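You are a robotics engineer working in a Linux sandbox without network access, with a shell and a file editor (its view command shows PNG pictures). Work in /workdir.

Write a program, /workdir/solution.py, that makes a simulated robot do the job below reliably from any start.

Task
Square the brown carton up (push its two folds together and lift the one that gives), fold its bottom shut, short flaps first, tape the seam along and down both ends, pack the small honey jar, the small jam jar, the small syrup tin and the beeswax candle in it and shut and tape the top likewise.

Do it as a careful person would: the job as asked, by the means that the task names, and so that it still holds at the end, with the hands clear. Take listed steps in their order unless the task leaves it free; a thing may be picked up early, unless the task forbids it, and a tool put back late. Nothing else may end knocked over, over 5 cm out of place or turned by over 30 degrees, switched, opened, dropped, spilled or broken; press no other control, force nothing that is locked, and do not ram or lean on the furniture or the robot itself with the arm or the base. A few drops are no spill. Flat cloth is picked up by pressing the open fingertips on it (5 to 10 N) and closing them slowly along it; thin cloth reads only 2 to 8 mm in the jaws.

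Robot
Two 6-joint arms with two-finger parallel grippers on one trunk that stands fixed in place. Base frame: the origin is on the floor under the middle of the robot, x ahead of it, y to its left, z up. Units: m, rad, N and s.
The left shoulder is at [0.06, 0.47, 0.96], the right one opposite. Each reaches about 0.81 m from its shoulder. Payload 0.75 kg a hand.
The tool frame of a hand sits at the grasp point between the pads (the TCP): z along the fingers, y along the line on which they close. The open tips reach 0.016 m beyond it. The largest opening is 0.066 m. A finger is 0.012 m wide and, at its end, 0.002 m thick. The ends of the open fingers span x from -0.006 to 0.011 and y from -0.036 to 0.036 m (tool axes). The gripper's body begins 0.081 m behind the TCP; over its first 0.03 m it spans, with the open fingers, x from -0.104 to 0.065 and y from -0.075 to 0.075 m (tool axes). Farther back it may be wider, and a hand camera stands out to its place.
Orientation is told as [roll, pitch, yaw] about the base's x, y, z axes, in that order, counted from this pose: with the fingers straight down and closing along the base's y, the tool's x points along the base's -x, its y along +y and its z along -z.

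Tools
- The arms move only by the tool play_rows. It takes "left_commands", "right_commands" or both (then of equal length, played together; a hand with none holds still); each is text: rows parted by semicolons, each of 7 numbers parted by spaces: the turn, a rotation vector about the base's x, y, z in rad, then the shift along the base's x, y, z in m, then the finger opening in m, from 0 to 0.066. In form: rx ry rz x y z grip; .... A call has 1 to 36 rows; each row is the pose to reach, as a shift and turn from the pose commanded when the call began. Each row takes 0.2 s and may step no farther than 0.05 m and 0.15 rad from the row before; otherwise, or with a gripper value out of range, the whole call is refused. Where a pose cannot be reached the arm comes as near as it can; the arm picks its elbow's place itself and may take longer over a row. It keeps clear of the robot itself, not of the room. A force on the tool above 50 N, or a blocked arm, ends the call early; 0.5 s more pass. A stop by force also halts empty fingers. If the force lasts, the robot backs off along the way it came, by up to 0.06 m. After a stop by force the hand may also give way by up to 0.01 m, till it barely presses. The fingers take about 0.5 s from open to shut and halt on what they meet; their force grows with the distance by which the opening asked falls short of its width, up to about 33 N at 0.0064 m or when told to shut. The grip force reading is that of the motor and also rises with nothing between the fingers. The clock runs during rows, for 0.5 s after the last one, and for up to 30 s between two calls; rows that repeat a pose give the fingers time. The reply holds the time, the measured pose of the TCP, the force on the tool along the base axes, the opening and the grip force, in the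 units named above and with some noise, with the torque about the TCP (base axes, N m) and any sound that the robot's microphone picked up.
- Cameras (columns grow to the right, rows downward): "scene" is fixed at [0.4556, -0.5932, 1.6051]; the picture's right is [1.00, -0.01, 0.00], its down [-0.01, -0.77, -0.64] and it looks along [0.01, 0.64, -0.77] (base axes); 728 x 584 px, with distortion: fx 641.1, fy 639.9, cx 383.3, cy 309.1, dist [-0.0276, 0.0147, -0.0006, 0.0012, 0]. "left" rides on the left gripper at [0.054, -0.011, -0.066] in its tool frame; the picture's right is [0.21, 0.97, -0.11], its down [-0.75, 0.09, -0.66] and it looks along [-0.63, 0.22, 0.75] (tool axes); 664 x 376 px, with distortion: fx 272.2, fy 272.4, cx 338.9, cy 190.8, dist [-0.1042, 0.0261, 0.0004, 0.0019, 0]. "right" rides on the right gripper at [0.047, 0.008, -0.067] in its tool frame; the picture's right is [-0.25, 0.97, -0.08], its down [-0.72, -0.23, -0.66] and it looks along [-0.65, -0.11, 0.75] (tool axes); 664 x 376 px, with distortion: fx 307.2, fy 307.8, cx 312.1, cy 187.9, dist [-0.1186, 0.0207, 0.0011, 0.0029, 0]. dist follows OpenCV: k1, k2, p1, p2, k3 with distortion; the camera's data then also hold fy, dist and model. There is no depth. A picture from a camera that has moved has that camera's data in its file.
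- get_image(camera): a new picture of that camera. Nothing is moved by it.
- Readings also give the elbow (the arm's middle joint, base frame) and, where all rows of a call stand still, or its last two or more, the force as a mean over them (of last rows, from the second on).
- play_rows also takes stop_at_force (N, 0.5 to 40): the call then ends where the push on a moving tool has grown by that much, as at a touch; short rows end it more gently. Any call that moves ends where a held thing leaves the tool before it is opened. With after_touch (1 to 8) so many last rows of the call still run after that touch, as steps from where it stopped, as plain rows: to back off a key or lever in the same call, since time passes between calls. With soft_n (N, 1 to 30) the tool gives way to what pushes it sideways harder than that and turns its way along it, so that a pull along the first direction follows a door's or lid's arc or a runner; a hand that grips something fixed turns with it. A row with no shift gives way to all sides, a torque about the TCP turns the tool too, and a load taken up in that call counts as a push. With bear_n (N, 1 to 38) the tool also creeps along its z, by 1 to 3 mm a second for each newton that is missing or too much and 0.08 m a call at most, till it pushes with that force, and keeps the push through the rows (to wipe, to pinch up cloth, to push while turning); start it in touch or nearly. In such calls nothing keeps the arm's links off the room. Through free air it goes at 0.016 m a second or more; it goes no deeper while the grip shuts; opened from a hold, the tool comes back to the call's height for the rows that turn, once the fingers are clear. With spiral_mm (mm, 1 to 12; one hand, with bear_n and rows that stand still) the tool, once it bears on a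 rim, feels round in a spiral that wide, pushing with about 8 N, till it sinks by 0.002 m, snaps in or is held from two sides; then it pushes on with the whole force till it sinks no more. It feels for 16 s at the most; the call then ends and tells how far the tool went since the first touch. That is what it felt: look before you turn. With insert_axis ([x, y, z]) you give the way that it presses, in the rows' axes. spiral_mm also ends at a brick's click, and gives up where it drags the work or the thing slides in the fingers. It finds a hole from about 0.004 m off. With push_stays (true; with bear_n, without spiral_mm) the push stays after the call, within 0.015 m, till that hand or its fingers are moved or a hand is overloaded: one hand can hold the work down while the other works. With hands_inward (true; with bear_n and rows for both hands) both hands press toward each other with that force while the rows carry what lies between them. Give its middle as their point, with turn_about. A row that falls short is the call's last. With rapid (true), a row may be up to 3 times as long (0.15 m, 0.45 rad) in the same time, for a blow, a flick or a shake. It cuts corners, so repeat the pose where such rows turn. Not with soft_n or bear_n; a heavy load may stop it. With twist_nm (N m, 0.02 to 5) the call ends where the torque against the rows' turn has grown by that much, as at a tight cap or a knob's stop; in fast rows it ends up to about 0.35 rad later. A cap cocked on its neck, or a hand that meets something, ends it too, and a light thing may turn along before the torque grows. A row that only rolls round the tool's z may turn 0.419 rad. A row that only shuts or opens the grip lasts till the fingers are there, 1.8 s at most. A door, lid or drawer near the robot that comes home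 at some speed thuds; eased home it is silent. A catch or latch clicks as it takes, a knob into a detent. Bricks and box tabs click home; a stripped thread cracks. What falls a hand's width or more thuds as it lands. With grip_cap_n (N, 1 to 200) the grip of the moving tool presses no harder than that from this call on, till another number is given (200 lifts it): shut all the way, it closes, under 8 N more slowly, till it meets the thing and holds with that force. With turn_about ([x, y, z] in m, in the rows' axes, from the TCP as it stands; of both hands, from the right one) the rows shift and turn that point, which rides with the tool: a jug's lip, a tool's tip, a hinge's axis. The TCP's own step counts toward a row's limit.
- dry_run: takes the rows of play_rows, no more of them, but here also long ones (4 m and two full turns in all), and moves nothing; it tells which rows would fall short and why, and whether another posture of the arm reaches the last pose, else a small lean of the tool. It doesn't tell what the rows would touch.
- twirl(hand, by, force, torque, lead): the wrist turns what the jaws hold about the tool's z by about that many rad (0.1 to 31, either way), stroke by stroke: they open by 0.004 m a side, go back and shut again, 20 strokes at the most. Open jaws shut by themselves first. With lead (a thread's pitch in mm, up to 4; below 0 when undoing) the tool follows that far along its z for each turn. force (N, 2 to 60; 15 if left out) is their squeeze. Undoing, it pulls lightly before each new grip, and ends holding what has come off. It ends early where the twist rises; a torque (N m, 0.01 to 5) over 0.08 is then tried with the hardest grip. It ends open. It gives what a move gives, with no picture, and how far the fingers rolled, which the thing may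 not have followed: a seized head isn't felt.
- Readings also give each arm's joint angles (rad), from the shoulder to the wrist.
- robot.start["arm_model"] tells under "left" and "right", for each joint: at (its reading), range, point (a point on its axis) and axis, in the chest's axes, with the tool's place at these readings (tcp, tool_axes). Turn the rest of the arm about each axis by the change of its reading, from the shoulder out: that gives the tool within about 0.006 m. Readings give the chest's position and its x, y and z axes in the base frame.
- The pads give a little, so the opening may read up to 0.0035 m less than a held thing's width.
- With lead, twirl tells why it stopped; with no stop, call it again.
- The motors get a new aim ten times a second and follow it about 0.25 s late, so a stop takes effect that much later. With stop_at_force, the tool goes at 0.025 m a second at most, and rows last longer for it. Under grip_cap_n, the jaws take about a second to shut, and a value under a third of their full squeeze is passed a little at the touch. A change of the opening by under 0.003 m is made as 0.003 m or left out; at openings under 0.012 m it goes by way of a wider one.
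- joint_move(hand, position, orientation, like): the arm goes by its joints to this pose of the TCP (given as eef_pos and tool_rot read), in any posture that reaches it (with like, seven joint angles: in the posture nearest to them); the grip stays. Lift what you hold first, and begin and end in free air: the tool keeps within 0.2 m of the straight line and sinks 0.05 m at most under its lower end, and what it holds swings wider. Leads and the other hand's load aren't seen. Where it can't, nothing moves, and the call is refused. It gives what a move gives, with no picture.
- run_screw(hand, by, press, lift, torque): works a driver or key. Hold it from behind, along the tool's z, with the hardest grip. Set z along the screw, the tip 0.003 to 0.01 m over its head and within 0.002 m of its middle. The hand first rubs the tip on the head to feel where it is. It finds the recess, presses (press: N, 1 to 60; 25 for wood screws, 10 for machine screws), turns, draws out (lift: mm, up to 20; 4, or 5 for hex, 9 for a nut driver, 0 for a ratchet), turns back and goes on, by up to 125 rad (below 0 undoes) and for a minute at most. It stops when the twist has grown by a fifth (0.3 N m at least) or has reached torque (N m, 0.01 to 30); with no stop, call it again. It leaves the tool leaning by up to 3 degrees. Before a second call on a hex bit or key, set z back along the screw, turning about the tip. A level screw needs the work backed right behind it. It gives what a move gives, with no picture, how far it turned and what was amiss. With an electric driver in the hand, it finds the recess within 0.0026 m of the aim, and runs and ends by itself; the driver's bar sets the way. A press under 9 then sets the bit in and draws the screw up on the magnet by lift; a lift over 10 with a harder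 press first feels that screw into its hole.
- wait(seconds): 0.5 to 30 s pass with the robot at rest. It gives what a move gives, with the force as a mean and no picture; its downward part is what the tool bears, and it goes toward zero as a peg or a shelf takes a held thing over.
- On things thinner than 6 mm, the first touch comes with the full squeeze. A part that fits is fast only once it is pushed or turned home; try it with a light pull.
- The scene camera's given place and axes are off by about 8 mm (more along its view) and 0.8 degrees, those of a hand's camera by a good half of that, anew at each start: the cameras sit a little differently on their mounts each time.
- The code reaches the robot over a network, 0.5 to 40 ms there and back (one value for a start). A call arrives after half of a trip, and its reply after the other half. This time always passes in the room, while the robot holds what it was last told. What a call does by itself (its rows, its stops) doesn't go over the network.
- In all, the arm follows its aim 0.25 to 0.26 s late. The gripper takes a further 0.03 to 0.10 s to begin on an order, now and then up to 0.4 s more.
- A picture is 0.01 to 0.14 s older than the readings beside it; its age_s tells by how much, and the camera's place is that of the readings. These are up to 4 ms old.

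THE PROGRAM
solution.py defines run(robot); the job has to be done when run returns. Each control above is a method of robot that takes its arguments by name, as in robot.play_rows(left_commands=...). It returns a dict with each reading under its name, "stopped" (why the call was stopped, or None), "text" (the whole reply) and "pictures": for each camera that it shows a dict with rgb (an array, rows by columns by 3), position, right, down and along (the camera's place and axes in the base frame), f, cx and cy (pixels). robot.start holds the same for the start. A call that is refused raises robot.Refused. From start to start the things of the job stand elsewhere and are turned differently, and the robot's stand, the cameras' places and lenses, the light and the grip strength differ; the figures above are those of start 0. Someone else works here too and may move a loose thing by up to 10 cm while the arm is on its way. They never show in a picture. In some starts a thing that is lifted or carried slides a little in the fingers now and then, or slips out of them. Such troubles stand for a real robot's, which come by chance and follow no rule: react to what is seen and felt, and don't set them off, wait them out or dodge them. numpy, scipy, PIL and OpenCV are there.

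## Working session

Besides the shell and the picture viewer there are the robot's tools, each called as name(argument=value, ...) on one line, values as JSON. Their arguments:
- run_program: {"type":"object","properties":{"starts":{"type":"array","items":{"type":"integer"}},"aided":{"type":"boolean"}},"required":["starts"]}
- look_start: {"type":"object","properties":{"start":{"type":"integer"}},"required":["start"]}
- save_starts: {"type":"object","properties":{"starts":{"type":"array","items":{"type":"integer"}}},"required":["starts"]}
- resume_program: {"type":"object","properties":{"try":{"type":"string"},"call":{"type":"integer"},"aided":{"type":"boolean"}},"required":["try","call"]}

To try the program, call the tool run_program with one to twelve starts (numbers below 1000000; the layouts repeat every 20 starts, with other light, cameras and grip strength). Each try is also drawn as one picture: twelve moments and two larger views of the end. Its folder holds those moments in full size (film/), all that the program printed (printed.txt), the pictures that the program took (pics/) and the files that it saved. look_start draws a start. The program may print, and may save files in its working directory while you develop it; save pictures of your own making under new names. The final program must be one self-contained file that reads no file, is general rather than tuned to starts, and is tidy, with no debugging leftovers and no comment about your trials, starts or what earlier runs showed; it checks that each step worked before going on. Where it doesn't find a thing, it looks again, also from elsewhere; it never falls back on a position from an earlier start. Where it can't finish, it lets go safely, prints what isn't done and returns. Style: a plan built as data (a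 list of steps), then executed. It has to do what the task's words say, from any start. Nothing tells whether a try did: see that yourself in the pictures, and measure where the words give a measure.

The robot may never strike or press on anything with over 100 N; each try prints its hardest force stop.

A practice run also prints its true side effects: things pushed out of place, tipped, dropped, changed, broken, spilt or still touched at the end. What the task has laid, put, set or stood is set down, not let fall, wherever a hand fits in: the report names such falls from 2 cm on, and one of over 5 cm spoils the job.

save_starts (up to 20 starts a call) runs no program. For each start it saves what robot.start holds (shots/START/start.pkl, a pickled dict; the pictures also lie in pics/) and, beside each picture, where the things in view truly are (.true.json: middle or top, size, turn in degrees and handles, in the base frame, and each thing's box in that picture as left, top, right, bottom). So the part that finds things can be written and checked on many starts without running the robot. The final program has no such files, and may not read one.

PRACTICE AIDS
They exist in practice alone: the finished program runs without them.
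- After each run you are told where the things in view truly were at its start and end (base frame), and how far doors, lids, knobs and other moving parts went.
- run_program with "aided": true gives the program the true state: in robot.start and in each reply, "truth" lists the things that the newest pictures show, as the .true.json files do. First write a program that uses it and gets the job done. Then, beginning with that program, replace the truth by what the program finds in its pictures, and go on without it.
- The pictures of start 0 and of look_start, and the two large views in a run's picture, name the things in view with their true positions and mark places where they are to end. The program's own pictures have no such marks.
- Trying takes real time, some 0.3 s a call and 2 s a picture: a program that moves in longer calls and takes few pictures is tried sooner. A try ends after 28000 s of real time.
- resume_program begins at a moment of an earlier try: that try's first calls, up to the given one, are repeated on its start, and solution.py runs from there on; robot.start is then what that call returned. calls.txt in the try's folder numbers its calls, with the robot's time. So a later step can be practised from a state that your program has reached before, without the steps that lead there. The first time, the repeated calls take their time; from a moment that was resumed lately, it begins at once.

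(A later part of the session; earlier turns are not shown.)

```bash
cd /workdir/dev; cat p6_work.py p5_robot.py
```

```text
# ---------------------------------------------------------------- the worker

# Places from which the left hand looks (x, y, z, azimuth, tilt, roll); the right hand's are their mirror images.
HIGH_LOOKS = ((0.26, 0.33, 1.03, 0, 0, 0), (0.40, 0.30, 1.03, 0, 0, 0), (0.53, 0.32, 1.04, 0, 5, 0), (0.54, 0.50, 1.04, 0, 10, 0),
              (0.42, 0.56, 1.03, 0, 0, 0), (0.30, 0.44, 1.03, 20, 10, 0), (0.25, 0.57, 1.05, 20, 0, 0))
LOW_LOOKS = ((0.27, 0.07, 0.95, 10, 45, 135), (0.40, 0.18, 0.94, -50, 30, 90), (0.53, 0.15, 0.94, -90, 30, 90),
             (0.47, 0.19, 0.93, -130, 60, -90), (0.33, 0.17, 0.93, -90, 60, -90), (0.41, 0.07, 0.93, -90, 45, -135),
             (0.39, -0.02, 0.94, -30, 15, -90))
REST = (0.28, 0.44, 1.03, 0, 0, 0)


def mirrored(arm, x, y, z, azimuth, tilt, roll):
    return Pose((x, y * arm.side, z), aim(azimuth * arm.side, tilt, roll * arm.side))


def backed(pose, distance):
    return pose + pose.R[:, 2] * -distance


def variants(*options):
    """All combinations of the options, those that stray least from each one's first value coming first."""
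    picks = sorted(itertools.product(*(range(len(values)) for values in options)), key=norm)
    return [tuple(values[i] for values, i in zip(options, pick)) for pick in picks]


def opening_for(width):
    return min(width + 0.022, OPEN)


class Worker(Body):
    """The robot together with what it knows of the table."""

    def __init__(self, robot):
        super().__init__(robot)
        self.cameras = {arm: Camera(arm.name, arm) for arm in self.arms}
        self.cameras["scene"] = Camera("scene")
        self.items, self.gun, self.leaflet = make_things()
        self.flat = Thing("flat carton", [], [Part((0.274, 0.41), 0, 0.013, 0, -0.085)])
        self.carton = None
        self.table = Solid(Pose((0.6, 0, TABLE_GUESS - 0.4)), (0.4, 0.8, 0.4))
        self.level, self.spots = TABLE_GUESS, None
        self.held, self.attempt = {}, 0

    def other(self, arm):
        return self.right if arm is self.left else self.left

    def look(self, *eyes):
        cameras = [self.cameras[eye] for eye in eyes if eye in self.cameras]
        return [View(camera, self.robot.get_image(camera=camera.name)["pictures"][camera.name]) for camera in cameras]

    def obstacles(self, *but):
        things = (*self.items, self.gun, self.leaflet, self.flat, self.carton)
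        return ([STAND] + [self.table] * (self.table not in but)
                + [solid for thing in things if thing and thing not in but for solid in thing.solids()])

    def take(self, reply):
        super().take(reply)
        for arm in self.emptied():
            raise Trouble(f"the {self.held[arm][0].name} has left the fingers")

    def emptied(self):
        """The hands that have lost what they held."""
        return [arm for arm, (_, _, width) in self.held.items() if arm.width < width / 2]

    def way_to(self, arm, pose, opening):
        other = self.other(arm)
        solids = self.obstacles() + [Balls(arm_balls(other, other.q, other.width))]
        task = arm, arm.joints(pose, arm.q_sent), arm.width if arm in self.held else opening, solids
        return route(*task) or route(*task, 0.01, [*ring(0.04, 0.03, count=4), *ring(0.06, 0.2, count=4)])

    def travel(self, arm, pose, opening=None):
        """Brings one hand to the pose through free air."""
        opening = arm.grip if opening is None else opening
        way = self.way_to(arm, pose, opening)
        if way is None:
            raise Trouble(f"the {arm.name} hand finds no free way")
        path = [opening] * 2 * (opening < arm.grip) + [(arm.place(q), opening) for q in way]
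        pace = 0.55 if arm in self.held else 1
        self.go({arm: path + path[-1:]}, by_joints=True, step=0.045 * pace, turn=0.14 * pace)
        if arm.adrift:
            self.swing(arm, pose, arm.q_sent)

    def look_at(self, arm, target, distance, azimuth, pitch):
        """Brings the hand's camera to see the target between the open fingertips, and takes a picture."""
        solids = self.obstacles()
        for steeper, more in itertools.product((0, 10, 20, 30), (0, 15, -15, 30, -30)):
            turned = aim(azimuth + more * arm.side, 62 - pitch - steeper)
            pose = Pose(target, turned) @ Pose(vec(0.47, 0, -0.88) * (distance - 0.095))
            if ease(arm, pose) > 0.05 and gap(arm_balls(arm, arm.joints(pose), OPEN), solids) > 0.02 and self.way_to(arm, pose, OPEN):
                self.travel(arm, pose, OPEN); note('easiest', 'look', steeper, more)
                break
        else: note('easiest', 'look', 'none')
        return self.look(arm)

    def survey(self):
        """Looks the table over, calibrates arms and cameras on the flat carton and finds everything."""
        elsewhere = self.attempt * vec(-0.015, 0.02, 0.01, -6, 0, 0)
        for arm in self.arms:
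            self.swing(arm, mirrored(arm, *HIGH_LOOKS[0]))
        views, self.flat.place = [], None
        for number, place in enumerate(HIGH_LOOKS + elsewhere):
            self.go({arm: [(mirrored(arm, *place), OPEN)] * 2 for arm in self.arms}, by_joints=True, step=0.045, turn=0.14)
            views += self.look(*self.arms, *["scene"] * (number % 3 == 0))
        votes = Votes(views, self.level)
        locate(self.leaflet, votes, votes.grid[..., 0] > 0.5)
        for arm in self.arms:
            for place in (*LOW_LOOKS + elsewhere, REST):
                pose = mirrored(arm, *place)
                if ease(arm, pose) > 0 and gap(hand_balls(pose, OPEN), self.obstacles()) > 0.04:
                    self.travel(arm, pose)
                    views += self.look(arm)
        for camera in self.cameras.values():
            learn_cast(camera, [view for view in views if view.camera is camera])
        edges = self.find_flat(views, 600, list(self.cameras.values()))
        if not any(len(points) >= 55 and not view.camera.arm for view, (points, _, _) in zip(views, edges)):
            self.cameras.pop("scene", None)
            views = [view for view in views if view.camera.arm]
        self.level = self.flat.place[2]
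        votes = Votes(views, self.level)
        self.table, self.spots = find_table(votes, self.flat.frame)
        self.find([self.leaflet], votes)
        votes = Votes(views, self.level, self.leaflet.solids())
        if not (self.find([self.gun], votes) and self.find(self.items, votes)):
            raise Trouble("not all things are to be seen")

    def find_flat(self, views, least, cameras=()):
        """Places the flat carton by at least so many points on its outline, and returns those of each view."""
        score, place = rough_flat(views)
        if score < 0.15:
            raise Trouble("the flat carton is not to be seen")
        place[2] = self.level
        edges, misses = fit_flat(views, place, cameras); note("flat %.2f %d %.2f" % (score, len(misses), np.median(np.abs(misses))))
        if len(misses) < least or np.median(np.abs(misses)) > 0.4 + 0.3 * (not cameras):
            raise Trouble("the pictures disagree about the flat carton")
        self.flat.place = place
        return edges

    def find(self, things, votes):
        """Places the things so that together they fit the pictures best; tells whether all are to be seen."""
        free = (votes.clear_of(self.obstacles(self.table, self.flat, *things), 0.015)
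                & (self.table.distance(votes.grid - Z * 0.1) < 0))

        def share_out(order):
            allowed, total, shares = free, 0, {}
            for thing in order:
                shares[thing] = allowed
                score, place = votes.search(thing, allowed)
                allowed = allowed & (np.linalg.norm(votes.grid - place[:3], axis=-1) > 0.038)
                total += score
            return total, shares

        _, shares = max(map(share_out, itertools.permutations(things)), key=lambda result: result[0])
        return all([locate(thing, votes, allowed) for thing, allowed in shares.items()])

    def find_again(self, thing, views, radius):
        """Looks for the thing round where it was last known."""
        reach = radius + max(np.abs(points[:, :2]).max() for _, _, points in thing.probes)
        screens = self.leaflet.solids() + (self.carton.solids() if self.carton else [])
        return self.find([thing], Votes(views, self.level, screens, thing.place[:2] - reach, thing.place[:2] + reach))

    # ------------------------------------------------------------ planning moves

    def sweep(self, arm, path, near=RELAXED):
        """How much slack the joints keep along the path, and the balls that the arm sweeps."""
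        pose, q, opening, slack, balls = None, None, arm.grip, 1.0, []
        for point in path:
            end, opening = point if isinstance(point, tuple) else (point, opening) if isinstance(point, Pose) else (pose, point)
            count = 1 + int(pose is not None and max(norm(end.p - pose.p) / 0.025, norm(logr(end.R @ pose.R.T)) / 0.2))
            for share in np.arange(1, count + 1) / count:
                between = pose.blend(end, share) if pose else end
                last, q = q, arm.joints(between, near)
                slack = min(slack, ease(arm, between, near), 1 - np.abs(q - last).max() if pose else 1)
                balls.append(arm_balls(arm, q, opening))
            if slack < 0:
                break
            pose = end
        return slack, np.vstack(balls)

    def easiest(self, arm, make, choices, solids=(), near=RELAXED):
        """Of the choices, the one for which the arm follows make(*choice) best; of equally good ones, the first."""
        def cost(choice):
            slack, balls = self.sweep(arm, make(*choice), near)
            nearest = gap(balls[balls[:, 3] > 0.017], solids)
            if slack < 0.02 or nearest < -0.004:
                return math.inf
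            return self.toll(balls) + 8 * max(0, 0.2 - slack) + 100 * max(0, 0.01 - nearest)

        total, choice = min(((cost(choice) + number / len(choices) / 2, choice) for number, choice in enumerate(choices)), default=(math.inf, None))
        if total == math.inf:
            raise Trouble(f"the {arm.name} hand finds no way to do it")
        note("easiest", make.__name__, choice, "%.1f" % total)
        return choice

    def in_the_way(self, balls):
        return [thing for thing in (*self.items, self.gun) if gap(balls, thing.solids()) < 0.008]

    def toll(self, balls):
        """What it costs to have these balls swept: things to move first, and nearness to what stays."""
        nearest = gap(balls, [STAND] + self.leaflet.solids())
        if nearest < 0.003:
            return math.inf
        return max(0, 0.02 - nearest) * 100 + sum(3 if thing is self.gun else 0.1 for thing in self.in_the_way(balls))

    # ------------------------------------------------------------ picking and placing

    def stance_cost(self, arm, pose, opening, solids):
        """How awkward it is to bring the hand to this pose along its fingers."""
        slack = min(ease(arm, pose), ease(arm, backed(pose, 0.08)))
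        if slack < 0.05:
            return math.inf
        balls = np.vstack([arm_balls(arm, arm.joints(backed(pose, back)), opening) for back in (0, 0.02, 0.05)])
        nearest = gap(balls, solids)
        if nearest < -0.002:
            return math.inf
        return max(0, 0.012 - nearest) * 80 + max(0, 0.4 - slack) + max(0, arm.strain(arm.joints(pose)) - 7.5) * 0.5

    def grasps(self, thing):
        """The ways to take the thing where it stands, the best first: (cost, arm, grip, width)."""
        solids = self.obstacles(thing, self.table)
        ways = [(cost + self.stance_cost(arm, thing.frame @ grip, opening_for(width), solids), arm, grip, width)
                for arm in self.arms for grip, width, cost in thing.grips()]
        return sorted((way for way in ways if way[0] < math.inf), key=lambda way: way[0])

    def pick(self, thing, choose):
        """Takes the thing in the way that choose() gives as (arm, grip, width, ...), having looked at it once more."""
        for _ in range(6):
            choice = choose()
            arm, grip, width = choice[:3]
            opening, expected = opening_for(width), thing.frame @ grip
            self.travel(arm, expected @ thing.vantage, opening)
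            if not self.find_again(thing, self.look(arm, "scene"), 0.08):
                self.seek(thing, arm)
                continue
            grip = min((grip for grip, _, _ in thing.grips()), key=lambda grip: norm((thing.frame @ grip).R - expected.R))
            pose = thing.frame @ grip
            if norm(pose.p - expected.p) > 0.025 or self.stance_cost(arm, pose, opening, self.obstacles(thing, self.table)) == math.inf:
                continue
            self.travel(arm, backed(pose, 0.05))
            self.settle({arm: backed(pose, 0.05)}, 0.003, 1)
            self.go({arm: [backed(arm.goal, -0.05)] * 2 + [0.0] * 4}, step=0.015)
            if abs(arm.width - width + 0.001) < 0.007:
                break
            self.go({arm: [opening] * 3 + [backed(pose, 0.08)]}, step=0.015)
        else:
            raise Trouble(f"the fingers do not get hold of the {thing.name}")
        hand = thing.frame.inv() @ arm.pose
        askew = 0 if thing.is_round else (heading(hand.R[:, 1]) + 45) % 90 - 45
        closing = hand.R[:, 1]
        held = Pose(hand.p + closing * (closing @ (grip.p - hand.p)), spin(Z, -askew) @ hand.R).inv()
        self.held[arm], thing.home, thing.place = (thing, held, width), pose @ held, None
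        arm.bulk, arm.load = carried(thing.balls, held), (thing.weight, TIP @ held @ thing.balls[:, :3].mean(axis=0))
        self.heave(arm)
        return choice

    def heave(self, arm):
        """Lifts the hand a little. A stretched arm may be too weak to set its shoulder going; jogs of the forearm then help it in."""
        for _ in range(8):
            q = arm.q - vec(0, 0.045, 0, 0, 0, 0)
            self.play({arm: [(q, arm.grip)] * 2})
            if arm.q[1] - q[1] < 0.03 or arm.strain(q) < 8:
                return
            self.play({arm: [(q - vec(0, 0, jog, 0, 0, 0), arm.grip) for jog in (0.07, 0.14, 0, 0.14, 0, 0.14, 0, 0.14, 0)]})
            self.play({arm: [(arm.q + vec(0, 0, 1.5, 0, -0.5, 0) * (q[1] + 0.045 - arm.q[1]), arm.grip)]})

    def put(self, arm, frame):
        """Lowers the held thing from above the frame till it stands, and lets go of it."""
        thing, held, width = self.held[arm]
        above = frame @ held.inv() + Z * 0.018
        self.go({arm: [above] * 2}, step=0.012)
        self.settle({arm: above}, 0.003, 1)
        self.go({arm: [arm.pressing(arm.goal + Z * -0.018, Z * -(thing.weight + 2))] * 2}, step=0.005)
        standing = arm.pose @ held; note("put", thing.name, ints((standing.p - frame.p) * 1000))
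        if standing.p[2] > frame.p[2] + 0.025:
            raise Trouble(f"something is under the {thing.name}")
        thing.place = np.r_[standing.p[:2], frame.p[2], rad(heading(standing.R[:, 0]))]
        self.empty(arm)
        self.go({arm: [(arm.pose, min(width + 0.01, OPEN))] * 3 + [arm.pose + Z * 0.05]}, step=0.012)

    def empty(self, arm):
        del self.held[arm]
        arm.bulk, arm.load = arm.bulk[:0], (0.0, np.zeros(3))

    def seek(self, thing, arm):
        """Looks for a thing that has left its place, from more and more places."""
        views = self.look("scene")
        for count, place in enumerate(sorted(HIGH_LOOKS, key=lambda place: norm(mirrored(arm, *place).p - thing.place[:3]))):
            self.travel(arm, mirrored(arm, *place), OPEN)
            views += self.look(arm)
            if count and self.find_again(thing, views, 0.06 + 0.04 * count):
                return
        raise Trouble(f"the {thing.name} is not to be seen")

    def parking(self, thing, wanted):
        """A grasp, and a frame on the table that leaves the wanted balls free."""
        solids = self.obstacles(thing, self.table)
        grasps = self.grasps(thing)[:8]
        turns = (0, 15, -15, 30, -30, 45, -45) if thing is self.gun else (0, 30, -30, 60, -60, 90, -90)
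        options = []
        for turn in turns:
            R = spin(Z, turn) @ thing.frame.R
            points = self.spots[:, None] + thing.balls[:, :3] @ R.T
            room, spare = (np.min([solid.distance(points.reshape(-1, 3)).reshape(points.shape[:2]) - thing.balls[:, 3] for solid in group], axis=(0, 2))
                           for group in (solids, [Balls(wanted[wanted[:, 2] - wanted[:, 3] < self.level + 0.1])]))
            way = np.linalg.norm(self.spots - thing.place[:3], axis=1)
            costs = way + abs(turn) / 1000 + 5 * (0.04 - room).clip(0) + 3 * (0.04 - spare).clip(0)
            options += [(costs[i], Pose(self.spots[i], R)) for i in np.flatnonzero((room > 0.015) & (spare > 0.022))]
        for _, frame in sorted(options, key=lambda option: option[0]):
            for _, arm, grip, width in grasps:
                pose = frame @ grip
                if norm((pose.p - arm.shoulder)[:2]) < 0.62 and self.stance_cost(arm, pose, opening_for(width), solids) < 0.3:
                    return arm, grip, width, frame
        raise Trouble(f"there is no room to set the {thing.name} aside")

    def set_aside(self, thing, wanted):
        arm, _, _, frame = self.pick(thing, lambda: self.parking(thing, wanted))
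        self.set_down(arm, frame)

    def set_down(self, arm, frame):
        self.travel(arm, frame @ self.held[arm][1].inv() + Z * 0.025)
        self.put(arm, frame)


# ---------------------------------------------------------------- keeping clear

FINGER_BALLS = vec((0, 0, -0.005, 0.005), (0, 0.003, -0.025, 0.011), (0, 0.006, -0.05, 0.016), (0, 0.008, -0.075, 0.022))
RAIL_BALLS = vec((0.016, 0.062, -0.11, 0.016), (-0.016, 0.062, -0.11, 0.016), (0, 0.03, -0.115, 0.03))
BODY_BALLS = vec((-0.088, 0, -0.131, 0.03), (-0.05, 0, -0.145, 0.022), (0.05, 0, -0.093, 0.021),
                 (0, 0, -0.135, 0.036), (0, 0, -0.18, 0.036), (0, 0, -0.216, 0.036))
STAND = Solid(Pose((0, 0, 0.4)), (0.18, 0.62, 0.435))


def carried(balls, pose):
    return np.column_stack([pose @ balls[:, :3], balls[:, 3]])


def hand_balls(pose, opening):
    """The hand as rows of (x, y, z, radius)."""
    half = np.vstack([FINGER_BALLS + (0, opening / 2, 0, 0), RAIL_BALLS])
    return carried(np.vstack([half, half * (1, -1, 1, 1), BODY_BALLS]), pose)


def arm_balls(arm, q, opening):
    """The hand, what it holds, and the links."""
    pose = arm.place(q)
    wrist = pose @ vec(0, 0, -0.216)
    elbow = arm.shoulder + rotv(Z * q[0]) @ vec(math.sin(q[1] + CRANK), 0, math.cos(q[1] + CRANK)) * UPPER_ARM
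    links = np.column_stack([stroke(wrist, elbow, 7)[1:], np.full(6, 0.034)])
    return np.vstack([hand_balls(pose, opening), carried(arm.bulk, pose), links])


def gaps(balls, solids):
    """How near the balls come to each solid."""
    return np.array([np.min(solid.distance(balls[:, :3]) - balls[:, 3]) for solid in solids])


def gap(balls, solids):
    return gaps(balls, solids).min(initial=1.0)


class Balls:
    """Balls as an obstacle."""

    def __init__(self, balls):
        self.balls = balls

    def distance(self, points):
        return np.min(np.linalg.norm(points[:, None] - self.balls[:, :3], axis=-1) - self.balls[:, 3], axis=1)


def ease(arm, pose, near=RELAXED):
    """How far the joints stay from their ends, and the wrist from straight, at this pose; below 0 it is out of reach."""
    q = arm.joints(pose, near)
    return min(np.min(q - JOINT_LOW), np.min(JOINT_HIGH - q), q[4] * np.sign(near[4]) - LEAST_BEND - 0.04)


def route(arm, end, opening, solids, margin=0.02, dodges=()):
    """Postures that lead the arm from its aim to the end posture by straight ways of the joints, clear of the solids."""
    start = arm.q_sent
    needed = np.minimum.reduce([gaps(arm_balls(arm, q, opening), solids) - 0.004 for q in (start, end)] + [np.full(len(solids), margin)])
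    stops = []
    for q in (start, end):
        pose = arm.place(q)
        inward = unit((arm.shoulder - pose.p) * (1, 1, 0))
        for shift in (pose.R[:, 2] * -0.05, Z * 0.04, Z * 0.1 + inward * 0.02, Z * 0.18 + inward * 0.06, Z * 0.1 + inward * 0.12,
                      Z * 0.26 + inward * 0.12, *dodges):
            stops.append(arm.joints(pose + shift, q))
        stops += [np.r_[q[0], lift, elbow, q[3:]] for lift, elbow in ((-0.6, 2.1), (-0.4, 1.6), (-0.9, 2.0))]
    nodes = [start, end] + [q for q in stops if np.all((q > JOINT_LOW) & (q < JOINT_HIGH)) and q[4] * np.sign(start[4]) > 0.2]

    def is_clear(a, b):
        between = np.linspace(a, b, 3 + int(np.sum(np.abs(b - a) * JOINT_SWEEP) / 0.02))
        return np.all(gaps(np.vstack([arm_balls(arm, q, opening) for q in between]), solids) >= needed)

    def length(i, j):
        return norm((nodes[i] - nodes[j]) * JOINT_SWEEP) + 0.02

    queue, reached = [(0.0, 0.0, [0])], set()
    while queue:
        _, so_far, path = heapq.heappop(queue)
        if path[-1] in reached or (len(path) > 1 and not is_clear(nodes[path[-2]], nodes[path[-1]])):
            continue
        if path[-1] == 1:
            return [nodes[i] for i in path[1:]]
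        reached.add(path[-1])
        for i in set(range(len(nodes))) - reached:
            heapq.heappush(queue, (so_far + length(path[-1], i) + length(i, 1), so_far + length(path[-1], i), path + [i]))
    return None
```

```bash
cd /workdir/dev; cat p0_core.py dj.py
```

```text
import collections
import contextlib
import copy
import heapq
import itertools
import math
from functools import partial

import cv2
import numpy as np
from scipy.optimize import least_squares
from scipy.spatial.transform import Rotation

X, Y, Z = np.eye(3)
DOWN = np.diag([-1.0, 1.0, -1.0])
HANDS = ("left", "right")
rad, deg = math.radians, math.degrees


class Trouble(Exception):
    """A step did not do what it should."""


# ---------------------------------------------------------------- geometry

def vec(*values):
    return np.array(values, float)


def norm(v):
    return float(np.linalg.norm(v))


def unit(v):
    return np.asarray(v, float) / norm(v)


def wrap(angle):
    return (angle + np.pi) % (2 * np.pi) - np.pi


def rotv(v):
    return cv2.Rodrigues(np.asarray(v, float))[0]


def logr(turn):
    return Rotation.from_matrix(turn).as_rotvec()


def spin(axis, degrees):
    return rotv(axis * rad(degrees))


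def heading(v):
    return deg(math.atan2(v[1], v[0]))


def aim(azimuth, tilt, roll=0.0):
    """Tool axes: fingers tilted from straight down toward the azimuth, rolled about themselves."""
    return spin(Z, azimuth) @ spin(-Y, tilt) @ DOWN @ spin(Z, roll)


class Pose:
    """A rigid frame."""

    def __init__(self, p=(0, 0, 0), R=np.eye(3)):
        self.p, self.R = np.array(p, float), R

    def __matmul__(self, other):
        if isinstance(other, Pose):
            return Pose(self.p + self.R @ other.p, self.R @ other.R)
        return self.p + np.asarray(other, float) @ self.R.T

    def __add__(self, shift):
        return Pose(self.p + shift, self.R)

    def inv(self):
        return Pose(-self.p @ self.R, self.R.T)

    def blend(self, other, share):
        return Pose(self.p + share * (other.p - self.p), rotv(share * logr(other.R @ self.R.T)) @ self.R)


# ---------------------------------------------------------------- arms

UPPER_ARM, FOREARM, WRIST_TO_TCP, CRANK = 0.30585, 0.3, 0.1998, 0.19595
JOINT_LOW = vec(-3.0, -1.75, 0.33, -3.0, -1.80, -3.02)
JOINT_HIGH = vec(3.0, 1.20, 3.05, 3.0, 2.17, 3.02)
JOINT_PACE = vec(0.07, 0.07, 0.08, 0.11, 0.11, 0.13)
JOINT_SWEEP = vec(0.6, 0.6, 0.45, 0.2, 0.22, 0.12)
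RELAXED = vec(0, 0, 1.6, 0, 1.2, 0)
JOINT_SAG = vec(0, 0.041, 0.025, 0.08, 0.03, 0)
JOINT_DRAG = vec(0.003, 0.007, 0.009, 0.0027, 0.0045, 0.0036)
JOINT_DRAG_BY_LEVER = vec(0, 0.023, 0, 0, 0, 0)
JOINT_STIFFNESS = vec(200, 265, 227, 30, 60, 20)
LEAST_BEND = 0.16
OPEN = 0.066
TIP = Pose((0.0025, 0, 0.016))


class Arm:
    """One arm. Its poses are those of the point between the fingertips, as they truly lie."""

    def __init__(self, name, start):
        self.name = name
        self.side = 1 if name == "left" else -1
        self.shoulder = vec(0.06, 0.47 * self.side, 0.96)
        self.errors = np.zeros(12)
        self.load = (0.0, np.zeros(3))
        self.bulk = np.zeros((0, 4))
        self.read(start)
        self.hold_here()
        self.grip = min(self.width, OPEN) if start[name + "_gripper_force"] < 4 else 0.0

    def read(self, reply):
        name = self.name
        self.reading = Pose(reply[name + "_eef_pos"],
                            Rotation.from_euler("xyz", reply[name + "_tool_rot"]).as_matrix() @ DOWN)
        near = np.array(reply[name + "_joint angles"])[[0, 1, 3, 4, 5, 6]]
        near[[0, 3, 5]] *= -self.side
        self.q = self.solve(self.reading, near) if abs(near[4]) > 0.3 and near[2] > 0.6 else near
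        self.force = np.array(reply[name + "_contact_force"])
        self.width = reply[name + "_grip_width"]

    def hold_here(self):
        """After a stop the robot holds the arm by an aim of its own, which is only roughly known till the next swing."""
        self.q_sent, self.lead, self.adrift = self.q, np.zeros(6), True
        self.sent = self.command(self.q)

    def levers(self, q, point):
        """The arm of a weight at this point of the tool about each joint."""
        height = (self.chain(q) @ point)[2]
        return np.array([height - (self.chain(q + d) @ point)[2] for d in np.eye(6) * 1e-5]) / 1e-5

    def command(self, q):
        """Takes q as the next aim; returns the pose to ask for, ahead of the joints' friction and sag."""
        self.lead = np.clip(self.lead + (q - self.q_sent) / 0.0015, -1, 1)
        self.q_sent = q
        own = self.levers(q, vec(0, 0, -0.11))
        sag = JOINT_SAG * own + self.load[0] * self.levers(q, self.load[1]) / JOINT_STIFFNESS
        return self.chain(q - sag + self.lead * (JOINT_DRAG + JOINT_DRAG_BY_LEVER * np.abs(own)))

    def chain(self, q):
        """The TCP as the motors would read it at these joint angles."""
        waist = rotv(Z * q[0])
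        forearm = waist @ rotv(Y * (q[1] + q[2]))
        R = forearm @ rotv(Z * q[3]) @ rotv(Y * q[4]) @ rotv(Z * q[5])
        upper = waist @ vec(math.sin(q[1] + CRANK), 0, math.cos(q[1] + CRANK))
        return Pose(self.shoulder + upper * UPPER_ARM + forearm[:, 2] * FOREARM + R[:, 2] * WRIST_TO_TCP, R)

    def solve(self, tcp, near):
        wrist = tcp.p - tcp.R[:, 2] * WRIST_TO_TCP - self.shoulder
        d = min(max(norm(wrist), 0.05), UPPER_ARM + FOREARM - 1e-5)
        waist = math.atan2(wrist[1], wrist[0])
        lift = (math.atan2(norm(wrist[:2]), wrist[2]) - CRANK
                - math.acos((UPPER_ARM ** 2 + d * d - FOREARM ** 2) / (2 * UPPER_ARM * d)))
        elbow = CRANK + math.acos((d * d - UPPER_ARM ** 2 - FOREARM ** 2) / (2 * UPPER_ARM * FOREARM))
        M = (rotv(Z * waist) @ rotv(Y * (lift + elbow))).T @ tcp.R
        twist, bend = math.atan2(M[1, 2], M[0, 2]), math.acos(min(1.0, max(-1.0, M[2, 2])))
        roll = math.atan2(M[2, 1], -M[2, 0])
        if near[4] < 0:
            twist, bend, roll = wrap(twist + np.pi), -bend, wrap(roll + np.pi)
        return vec(waist, lift, elbow, twist, bend, roll)

    def place(self, q, errors=None):
        """The true fingertip pose at these joint readings."""
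        e = self.errors if errors is None else errors
        return self.chain(q + e[:6]) @ Pose(R=rotv(e[6:9])) @ TIP + e[9:12]

    def joints(self, pose, near=RELAXED):
        e = self.errors
        return self.solve((pose + -e[9:12]) @ TIP.inv() @ Pose(R=rotv(-e[6:9])), near) - e[:6]

    def pressing(self, pose, force, point=(0, 0, 0)):
        """The aim that makes the soft joints push with this force where the tool's point is stopped at the pose."""
        q = self.joints(pose, self.q_sent)
        torque = np.array([(self.place(q + d) @ point - self.place(q) @ point) @ force for d in np.eye(6) * 1e-5]) / 1e-5
        return self.place(q + torque / JOINT_STIFFNESS)

    def strain(self, q):
        """The torque that the arm's weight and its load put on the shoulder."""
        return 6.05 * math.sin(q[1] + 0.165) + 3.43 * math.sin(q[1] + q[2]) + self.load[0] * self.levers(q, self.load[1])[1]

    @property
    def pose(self):
        return self.place(self.q)

    @property
    def goal(self):
        return self.place(self.q_sent)

    @property
    def has_card(self):
        return 0.001 < self.width < 0.006


class Body:
    """Both arms, moved through lists of waypoints: poses, openings, or (pose, opening) pairs."""

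    heard = ""

    def __init__(self, robot):
        self.robot = robot
        self.left, self.right = (Arm(name, robot.start) for name in HANDS)
        self.arms = (self.left, self.right)
        self.reply = robot.start

    def go(self, paths, step=0.03, turn=0.12, by_joints=False):
        """Plays the paths in step with each other."""
        rows = {arm: [] for arm in paths}
        now = {arm: (arm.goal, arm.q_sent, arm.grip) for arm in paths}
        for i in range(max(map(len, paths.values()))):
            ends = {}
            for arm, path in paths.items():
                point = path[min(i, len(path) - 1)]
                if not isinstance(point, tuple):
                    point = (point, now[arm][2]) if isinstance(point, Pose) else (now[arm][0], point)
                ends[arm] = point
            count = max(math.ceil(max(norm(end.p - now[arm][0].p) / step,
                                      norm(logr(end.R @ now[arm][0].R.T)) / turn, 1) - 1e-3)
                        for arm, (end, _) in ends.items())
            for _ in range(8):
                legs = {arm: self.leg(arm, *now[arm][:2], ends[arm][0], count, by_joints) for arm in paths}
                haste = max(self.haste(arm, [now[arm][1]] + leg) for arm, leg in legs.items())
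                if haste <= 1:
                    break
                count = math.ceil(count * min(haste, 1.6))
            else:
                raise Trouble("a path passes a posture that the wrist cannot follow")
            for arm, leg in legs.items():
                rows[arm] += [(q, ends[arm][1]) for q in leg]
                now[arm] = (ends[arm][0], leg[-1], ends[arm][1])
        self.play(rows)

    @staticmethod
    def leg(arm, start, q, end, count, by_joints):
        leg = []
        last = arm.joints(end, q) if by_joints else None
        for i in range(1, count + 1):
            if by_joints:
                leg.append(q + (last - q) * i / count)
            else:
                leg.append(arm.joints(start.blend(end, i / count), leg[-1] if leg else q))
            if (np.any(leg[-1] < np.minimum(JOINT_LOW, q - 1e-3)) or np.any(leg[-1] > np.maximum(JOINT_HIGH, q + 1e-3))
                    or abs(leg[-1][4]) < min(LEAST_BEND, abs(q[4]) - 1e-3)):
                raise Trouble(f"the {arm.name} arm does not reach {end.p.round(3)} (joints {leg[-1].round(2)})")
        return leg

    @staticmethod
    def haste(arm, leg):
        """The largest step of a leg, as a share of what one row may take."""
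        poses = [arm.chain(q) for q in leg]
        return max([np.abs(np.diff(leg, axis=0) / (2 * JOINT_PACE)).max()]
                   + [max(norm(b.p - a.p) / 0.047, norm(logr(b.R @ a.R.T)) / 0.143) for a, b in zip(poses, poses[1:])])

    def play(self, rows):
        arms = list(rows)
        table = [[(arm.sent, arm.grip) for arm in arms]]
        for row in zip(*rows.values()):
            last, new = table[-1], [(arm.command(q), grip) for arm, (q, grip) in zip(arms, row)]
            parts = max(math.ceil(max(norm(b.p - a.p) / 0.049, norm(logr(b.R @ a.R.T)) / 0.147, 1))
                        for (a, _), (b, _) in zip(last, new))
            table += [[(a.blend(b, (i + 1) / parts), grip) for (a, _), (b, grip) in zip(last, new)] for i in range(parts)]
        for first in range(1, len(table), 36):
            commands = {}
            for arm, path in zip(arms, zip(*table[first:first + 36])):
                commands[arm.name + "_commands"] = "; ".join(
                    " ".join(f"{n:.5f}" for n in (*logr(pose.R @ arm.sent.R.T), *(pose.p - arm.sent.p), grip))
                    for pose, grip in path)
                arm.sent, arm.grip = path[-1]
            self.take(self.robot.play_rows(**commands))

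    def swing(self, arm, pose, near=RELAXED):
        """Goes by the joints, also into another posture of the wrist."""
        q = arm.joints(pose, near)
        arm.sent, arm.adrift = arm.command(q), False
        like = np.insert(q * vec(-arm.side, 1, 1, -arm.side, 1, -arm.side), 2, 0)
        self.take(self.robot.joint_move(hand=arm.name, position=arm.sent.p.tolist(), like=like.tolist(),
                                        orientation=Rotation.from_matrix(arm.sent.R @ DOWN).as_euler("xyz").tolist()))

    def take(self, reply):
        self.reply = reply
        self.heard += "".join(line for line in reply["text"].splitlines() if line.startswith("heard"))
        for arm in self.arms:
            arm.read(reply)
        if reply["stopped"]:
            for arm in self.arms:
                arm.hold_here()
            raise Trouble(f"the move was {reply['stopped']}")

    def settle(self, targets, tolerance=0.002, tries=3):
        """Trims the commands till the soft arms truly stand at their targets."""
        for _ in range(tries):
            paths = {}
            for arm, target in targets.items():
                shift, turn = target.p - arm.pose.p, logr(target.R @ arm.pose.R.T)
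                if norm(shift) > 0.04:
                    raise Trouble(f"the {arm.name} hand is held up")
                if norm(shift) > tolerance or norm(turn) > 12 * tolerance:
                    paths[arm] = [Pose(arm.goal.p + 0.9 * shift, rotv(0.8 * turn) @ arm.goal.R)]
            if not paths:
                return
            self.go(paths)



# ======== dev harness
import pickle, io, glob, os, time, traceback
np.set_printoptions(suppress=True, linewidth=200, precision=3)
def tdict(r): return {t["name"].replace("brown carton ", ""): t for t in (r.get("truth") or [])}
def flat_frame(T):
    a = np.array(T["back wall"]["pivot"]); b = np.array(T["left wall"]["centre"])
    ey = unit((b - a) * [1, 1, 0]); ex = np.cross(ey, Z); o = a + ey * 0.29; o[2] = a[2] - 0.0095
    return Pose(o, np.column_stack([ex, ey, Z]))
def ints(v): return "(" + ",".join("%d" % round(x) for x in v) + ")"
class Pk(pickle.Pickler):
    def persistent_id(s, o):
        if isinstance(o, type) and globals().get(o.__name__) is o and o.__module__ == Pose.__module__: return o.__name__
        if isinstance(o, Spy): return "robot"
class Unpk(pickle.Unpickler):
    def persistent_load(s, n): return None if n == "robot" else globals()[n]
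def dumps(o):
    f = io.BytesIO(); Pk(f).dump(o); return f.getvalue()
def loads(b): return Unpk(io.BytesIO(b)).load()
def records(path):
    with open(path, "rb") as f:
        while True:
            try: yield pickle.load(f)
            except EOFError: return
class Spy:
    """wraps the robot: keeps the truth, logs the pictures"""
    def __init__(s, robot): s.r = robot; s.start = robot.start; s.Refused = robot.Refused; s.T = tdict(robot.start); s.first = dict(s.T); s.n = 0; s.fresh = {}
    def __getattr__(s, name):
        def call(**k):
            r = getattr(s.r, name)(**k); s.n += 1; s.fresh = tdict(r); s.T.update(s.fresh); s.first = {**s.T, **s.first}; s.last = r
            if name != "get_image":
                odd = [l for l in r["text"].split("\n") if not l.startswith(("clock", "left_", "right_", "chest", "left joints", "right joints", "stops so"))]
                if odd: note("TEXT", s.n, " | ".join(odd)[:200])
            return r
        return call
def note(*a):
    with open("notes.txt", "a") as f: print(*a, file=f)
def true_carton(T, M, like):
    """carton model from the truth, with the conventions of the model like"""
    k = {n: M @ np.array(T[n + " wall"]["centre"]) for n in ("left", "right", "back")}; c = (k["left"] + k["right"]) / 2; F = like.frame
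    ey = unit(k["left"] - k["right"]); sy = np.sign(ey @ F.R[:, 1]); u = unit(k["back"] - c); su = np.sign(u @ F.R[:, 0])
    C = Carton(np.r_[c[:2], like.place[2], rad(heading(ey * sy) - 90)]); C.on_flaps, C.lying = like.on_flaps, like.lying; C.shear[0] = math.asin(u @ ey * su * sy)
    end = "bottom" if like.on_flaps else "top"; names = [("back", "front")[int(su < 0)], ("left", "right")[int(sy < 0)], ("back", "front")[int(su > 0)], ("left", "right")[int(sy > 0)]]
    C.flaps = np.radians([T.get(f"{n} {end} flap", dict(now=0))["now"] for n in names]); C.dz = c[2] - C.frame.p[2]
    return C
def cdiff(C, D): return "%s yaw%.0f sh%.0f/%.0f fl%s/%s" % (ints((C.place - D.place)[:3] @ table_frame(D.place).R * 1000), deg(wrap(C.place[3] - D.place[3])), deg(C.shear[0]), deg(D.shear[0]), ints(np.degrees(C.flaps)), ints(np.degrees(D.flaps)))
def harness(Base):
    class DevJob(Base):
        def __init__(s, robot):
            super().__init__(Spy(robot)); s.M = Pose(); s.tag = "start"; s.done = []
            if robot.start["clock"] > 0.5:
                key = np.r_[robot.start["left_eef_pos"], robot.start["right_eef_pos"]]; best = (9, None)
                for f in sorted(glob.glob("/workdir/runs/*/marks.pkl"))[::-1][:80]:
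                    for st in records(f):
                        d = norm(st["key"] - key) + 0.00002 * abs(st["clock"] - robot.start["clock"])
                        if d < best[0]: best = (d, st, f)
                spy = s.robot; s.__dict__.update(loads(best[1]["state"])); s.inspected = None; s.robot = spy; spy.T = {**best[1]["T"], **spy.T}; s.take(dict(robot.start, stopped=None))
                print("resumed", best[2].split("/")[-2], best[1]["tag"], "%.4f" % best[0]); assert best[0] < 0.02
        def take(s, r):
            goals = [(a.goal, a.q_sent) for a in s.arms]; f = open("trace.txt", "a")
            try: super().take(r)
            finally:
                for a, (g, q) in zip(s.arms, goals): print(a.name[0].upper(), s.robot.n, ints(g.p * 1000), ints((a.pose.p - g.p) * 1000), "q" + ints(q * 100), ints((a.q - q) * 100), "F" + ints(a.force), "w%.4f/%.0f" % (a.width, r[a.name + "_gripper_force"]), file=f)
        def state(s): return dumps({k: v for k, v in s.__dict__.items() if k not in ("robot", "reply", "views")})
        def mark(s, tag):
            note("MARK", tag, "call", s.robot.n, "t=%.1f" % s.reply["clock"]); s.tag = tag
            pickle.dump(dict(tag=tag, n=s.robot.n, clock=s.reply["clock"], key=np.r_[s.reply["left_eef_pos"], s.reply["right_eef_pos"]], state=s.state(), T=s.robot.T, reply={k: v for k, v in s.reply.items() if k != "pictures"}), open("marks.pkl", "ab"))
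        def look(s, *eyes):
            views = []
            for eye in eyes:
                for v in super().look(eye):
                    views.append(v); p = s.robot.last["pictures"][v.camera.name]
                    pickle.dump(dict(n=s.robot.n, tag=s.tag, cam=v.camera.name, pic={k: x for k, x in p.items() if k != "rgb"}, T=dict(s.robot.T), fresh=list(s.robot.fresh), state=s.state()), open("looks.pkl", "ab"))
            return views
        def true(s, name): return next((t for k, t in s.robot.T.items() if name in k), None)
        def err(s, th):
            t = s.true(th.name)
            if th.place is None: return th.name[:2] + " MISS%.2f" % getattr(th, "score", 0)
            if not t: return th.name[:2] + "?"
            e = th.frame.inv() @ (s.M @ np.array(t["centre"])) * 1000; e[2] = (deg(th.place[3]) - t["yaw"] + 90) % 180 - 90
            return "%s%.2f/%d%s" % (th.name[:2], th.score, getattr(th, "support", 0), ints(e if len(th.yaws) > 1 else e[:2]))
        def survey(s):
            super().survey()
            if "back wall" in s.robot.T:
                s.M = s.flat.frame @ flat_frame(s.robot.T).inv(); pickle.dump(s.robot.first, open("truth.pkl", "wb"))
                note(ints((s.M @ s.flat.frame.p - s.flat.frame.p) * 1000), ints(s.table.half[:2] * 200), "scene" in s.cameras, *[s.err(t) for t in (s.gun, *s.items)])
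        def track(s, views):
            g = s.carton; r = super().track(views)
            try: note("track %.2f" % s.fit, "moved%.0f" % (apart(g.frame, s.carton.frame) * 1000), cdiff(s.carton, true_carton(s.robot.T, s.M, s.carton)) if s.robot.T else cdiff(s.carton, g))
            except KeyError: pass
            return r
        def peek(s, tag):
            s.say(tag, F=s.carton.frame)
            if s.robot.T: note("   ", cdiff(s.carton, true_carton(s.robot.T, s.M, s.carton)).split(" fl")[0])
        def gunsay(s, tag, top):
            R = s.right; held = s.held[R][1]; G = R.pose @ held; g = s.robot.fresh.get("red tape gun"); t = ""
            if g and "handles" in g:
                dc = G.inv() @ (s.M @ np.array(g["centre"])) - Z * 0.029; dh = G.inv() @ (s.M @ np.array(g["handles"][0])) - vec(-.094, -.0168, 0.029); w = np.cross(X, dc - dh) / 0.094
                D = true_carton(s.robot.T, s.M, s.carton).frame @ Pose(Z * (HALF_HEIGHT + CARD / 2))
                t = "true%s slip%s%s carton%s" % (ints(D.inv() @ (G @ Pose(dc + Z * 0.029, rotv(w)) @ (s.gun.roller - Z * 0.029)) * 1000), ints(dc * 1000), ints(np.degrees(w[1:])), ints(top.inv() @ D.p * 1000))
            note(tag, ints(top.inv() @ (G @ s.gun.roller) * 1000), "F" + ints(R.force @ top.R), t, "g%.0f" % s.give)
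        def pick(s, th, choose):
            r = super().pick(th, choose); note("picked", th.name, r[0].name, "w%.3f" % r[0].width, "score %.2f" % th.score, s.reply[r[0].name + "_gripper_force"]); return r
        def find_again(s, th, views, radius):
            ok = super().find_again(th, views, radius); note("again", len(views), ok, s.err(th) if s.robot.T else "%s %.2f" % (th.name, th.score)); return ok
        def angles(s):
            return " ".join("%s=%.0f" % ("".join(w[0] if w != "back" else "k" for w in n.split()[:2]), t["now"]) for n, t in sorted(s.robot.T.items()) if "now" in t and abs(t["now"]) > 1.6 and n not in ("back wall", "right wall"))
        def say(s, tag="", arms=None, F=Pose()):
            note(tag, *["%s%s e%s F%s" % (a.name[0].upper(), ints(F.inv() @ a.pose.p * 1000), ints((a.pose.p - a.goal.p) @ F.R * 1000), ints(a.force @ F.R)) for a in (s.arms if arms is None else arms)], s.angles())
    return DevJob
TAGS = "survey square_up stand_up fold_first fold_long tape turn_over flare pack:a:0 pack:b:1 pack:c:2 pack:d:3 fold_first:top fold_long:top tape:top clear".split()
def dev_run(robot, last="clear"):
    j = harness(Job)(robot)
    for name, step in zip(TAGS, make_plan(j)):
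        if name not in j.done:
            if not carry_out(j, step): print("NOT DONE", name); break
            j.done.append(name); j.mark(name)
        if name == last: print("reached", last); break
    return j
```

```bash
cd /workdir/dev; grep TROUBLE ../runs/102_start314/notes.txt | head -5; cat mj_extra.py; cat m4; cat mj.py | head -80
```

```text
TROUBLE tape the bottom [1899, 1780, 2213, 1346, 1195, 223] the right arm does not reach [ 0.41  -0.44   0.828] (joints [ 0.14  0.03  2.47 -0.47  0.14
TROUBLE tape the bottom [1899, 1780, 2213, 1346, 1195, 223] the right arm does not reach [ 0.41  -0.44   0.828] (joints [ 0.14  0.03  2.47 -0.47  0.14
TROUBLE tape the bottom [1899, 1780, 2213, 1346, 1195, 223] the right arm does not reach [ 0.41  -0.44   0.828] (joints [ 0.14  0.03  2.47 -0.47  0.14
LOG = []
def note(*a):
    if a[0] == "easiest" and os.environ.get("V"): print("   ", *a[1:])
def _p(s, arm, *a):
    s.between[arm.name] = 0.0024; Job.pinch(s, arm, *a); s.between[arm.name] = 0
MJ.pinch = _p
def _c(s, *a):
    keep = Arm.pressing; Arm.pressing = lambda arm, pose, *a: pose
    try: Job.crack_open(s, *a)
    finally: Arm.pressing = keep
MJ.crack_open = _c
MJ.roller_over = lambda s, top: vec(0, -0.131, 0.012)
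NEAR = {}
def _play(s, rows):
    who = [f.name for f in traceback.extract_stack() if "p7" in f.filename][-2:]; who = (who[0] if who[-1] in ("work", "roll") else who[-1]) + ("T" if s.packed else "")
    for arm, R in rows.items():
        B = np.vstack([arm_balls(arm, q, w) for q, w in R[::2] + R[-1:]])
        for name, solids, lim in (("leaf", s.leaflet.solids(), 0.015), ("stand", [STAND], 0.01)) + tuple((t.name[:3], t.solids(), 0.002) for t in (*s.items, s.gun) if who[:4] not in ("pack", "make", "take", "retu")):
            g = gap(B, solids)
            if g < lim: NEAR[who + ":" + name] = min(NEAR.get(who + ":" + name, 1), g)
        if who.startswith(("run_wall", "lay_tape")) and arm is s.right:
            g = gap(B, [s.table])
            if g < 0.012: NEAR[who + ":table"] = min(NEAR.get(who + ":table", 1), g)
    Body.play(s, rows)
MJ.play = _play
#!/bin/bash
/workdir/dev/m3 | sed 's/ dragd//g; s/ ([0-9]*,-\?[0-9]*,[0-9]*)[lr]//g'
"""ideal mock of the job on true layouts: mj.py 'step step' layouts"""
import warnings; warnings.simplefilter("ignore")
exec(open("/workdir/dev/lm.py").read())
class Mock:
    class Refused(Exception): pass
    def boot(s): s.now = dict(s.start); s.arms = {h: Arm(h, s.start) for h in HANDS}; s.t = 0
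    def play_rows(s, **k):
        for h, a in s.arms.items():
            if h + "_commands" in k:
                rows = k[h + "_commands"].split(";"); real = getattr(s.j, h); q = real.q_sent.copy(); P = real.chain(q); q[[0, 3, 5]] *= -a.side; w = float(rows[-1].split()[6])
                s.now.update({h + "_eef_pos": list(P.p), h + "_tool_rot": list(Rotation.from_matrix(P.R @ DOWN.T).as_euler("xyz")), h + "_joint angles": list(np.insert(q, 2, 0)), h + "_grip_width": max(w, s.j.between.get(h, 0))})
        s.t += 0.5 + 0.2 * len(rows); s.now["clock"] = s.t; s.now["text"] = "heard: rip snap"
        return dict(s.now)
    def joint_move(s, hand, **k): return s.play_rows(**{hand + "_commands": "0 0 0 0 0 0 %f" % s.now[hand + "_grip_width"]})
    def wait(s, seconds): return dict(s.now)
class MJ(Job):
    def look(s, *e): return []
    def find_again(s, *a): return True
    def track(s, *a, **k): return True
    def say(s, *a, **k): pass
    peek = gunsay = gauge = say
    def mark(s, *a): pass
    def pick(s, th, choose):
        def c():
            r = choose(); s.between[r[0].name] = r[2]; return r
        p = th.place.copy(); r = super().pick(th, c); s.log.append(th.name[:3] + ints(p[:2] * 100)); return r
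    def put(s, arm, frame, *a, **k):
        super().put(arm, frame, *a, **k); s.between[arm.name] = 0; s.log[-1] += ints(frame.p[:2] * 100)
if os.path.exists("/workdir/dev/mj_extra.py"): exec(open("/workdir/dev/mj_extra.py").read())
def mock(n, steps):
    r = Mock(); j = layout(n, MJ, r); r.boot(); r.j = j; j.between = {}; j.log = []; t = time.time()
    try:
        for a in j.arms: j.swing(a, mirrored(a, *REST))
        for name, step in zip(TAGS, make_plan(j)):
            if name in steps: step.act()
        print("    packing -", ",".join("%s%.0f" % (k, v * 1000) for k, v in NEAR.items())); NEAR.clear(); print(n, "ok %.0fs/%.0fs" % (r.t, time.time() - t), *j.log, flush=True)
    except Trouble as e: print(n, name, e, ["%s:%d" % (f.name, f.lineno) for f in traceback.extract_tb(e.__traceback__) if "p7" in f.filename or "p6" in f.filename or "p8" in f.filename], *j.log, flush=True)
    return j
if __name__ == "__main__" and len(sys.argv) > 1 and sys.argv[0].endswith("mj.py"):
    for n in map(int, sys.argv[2:] or range(20)): mock(n, sys.argv[1].split())
```

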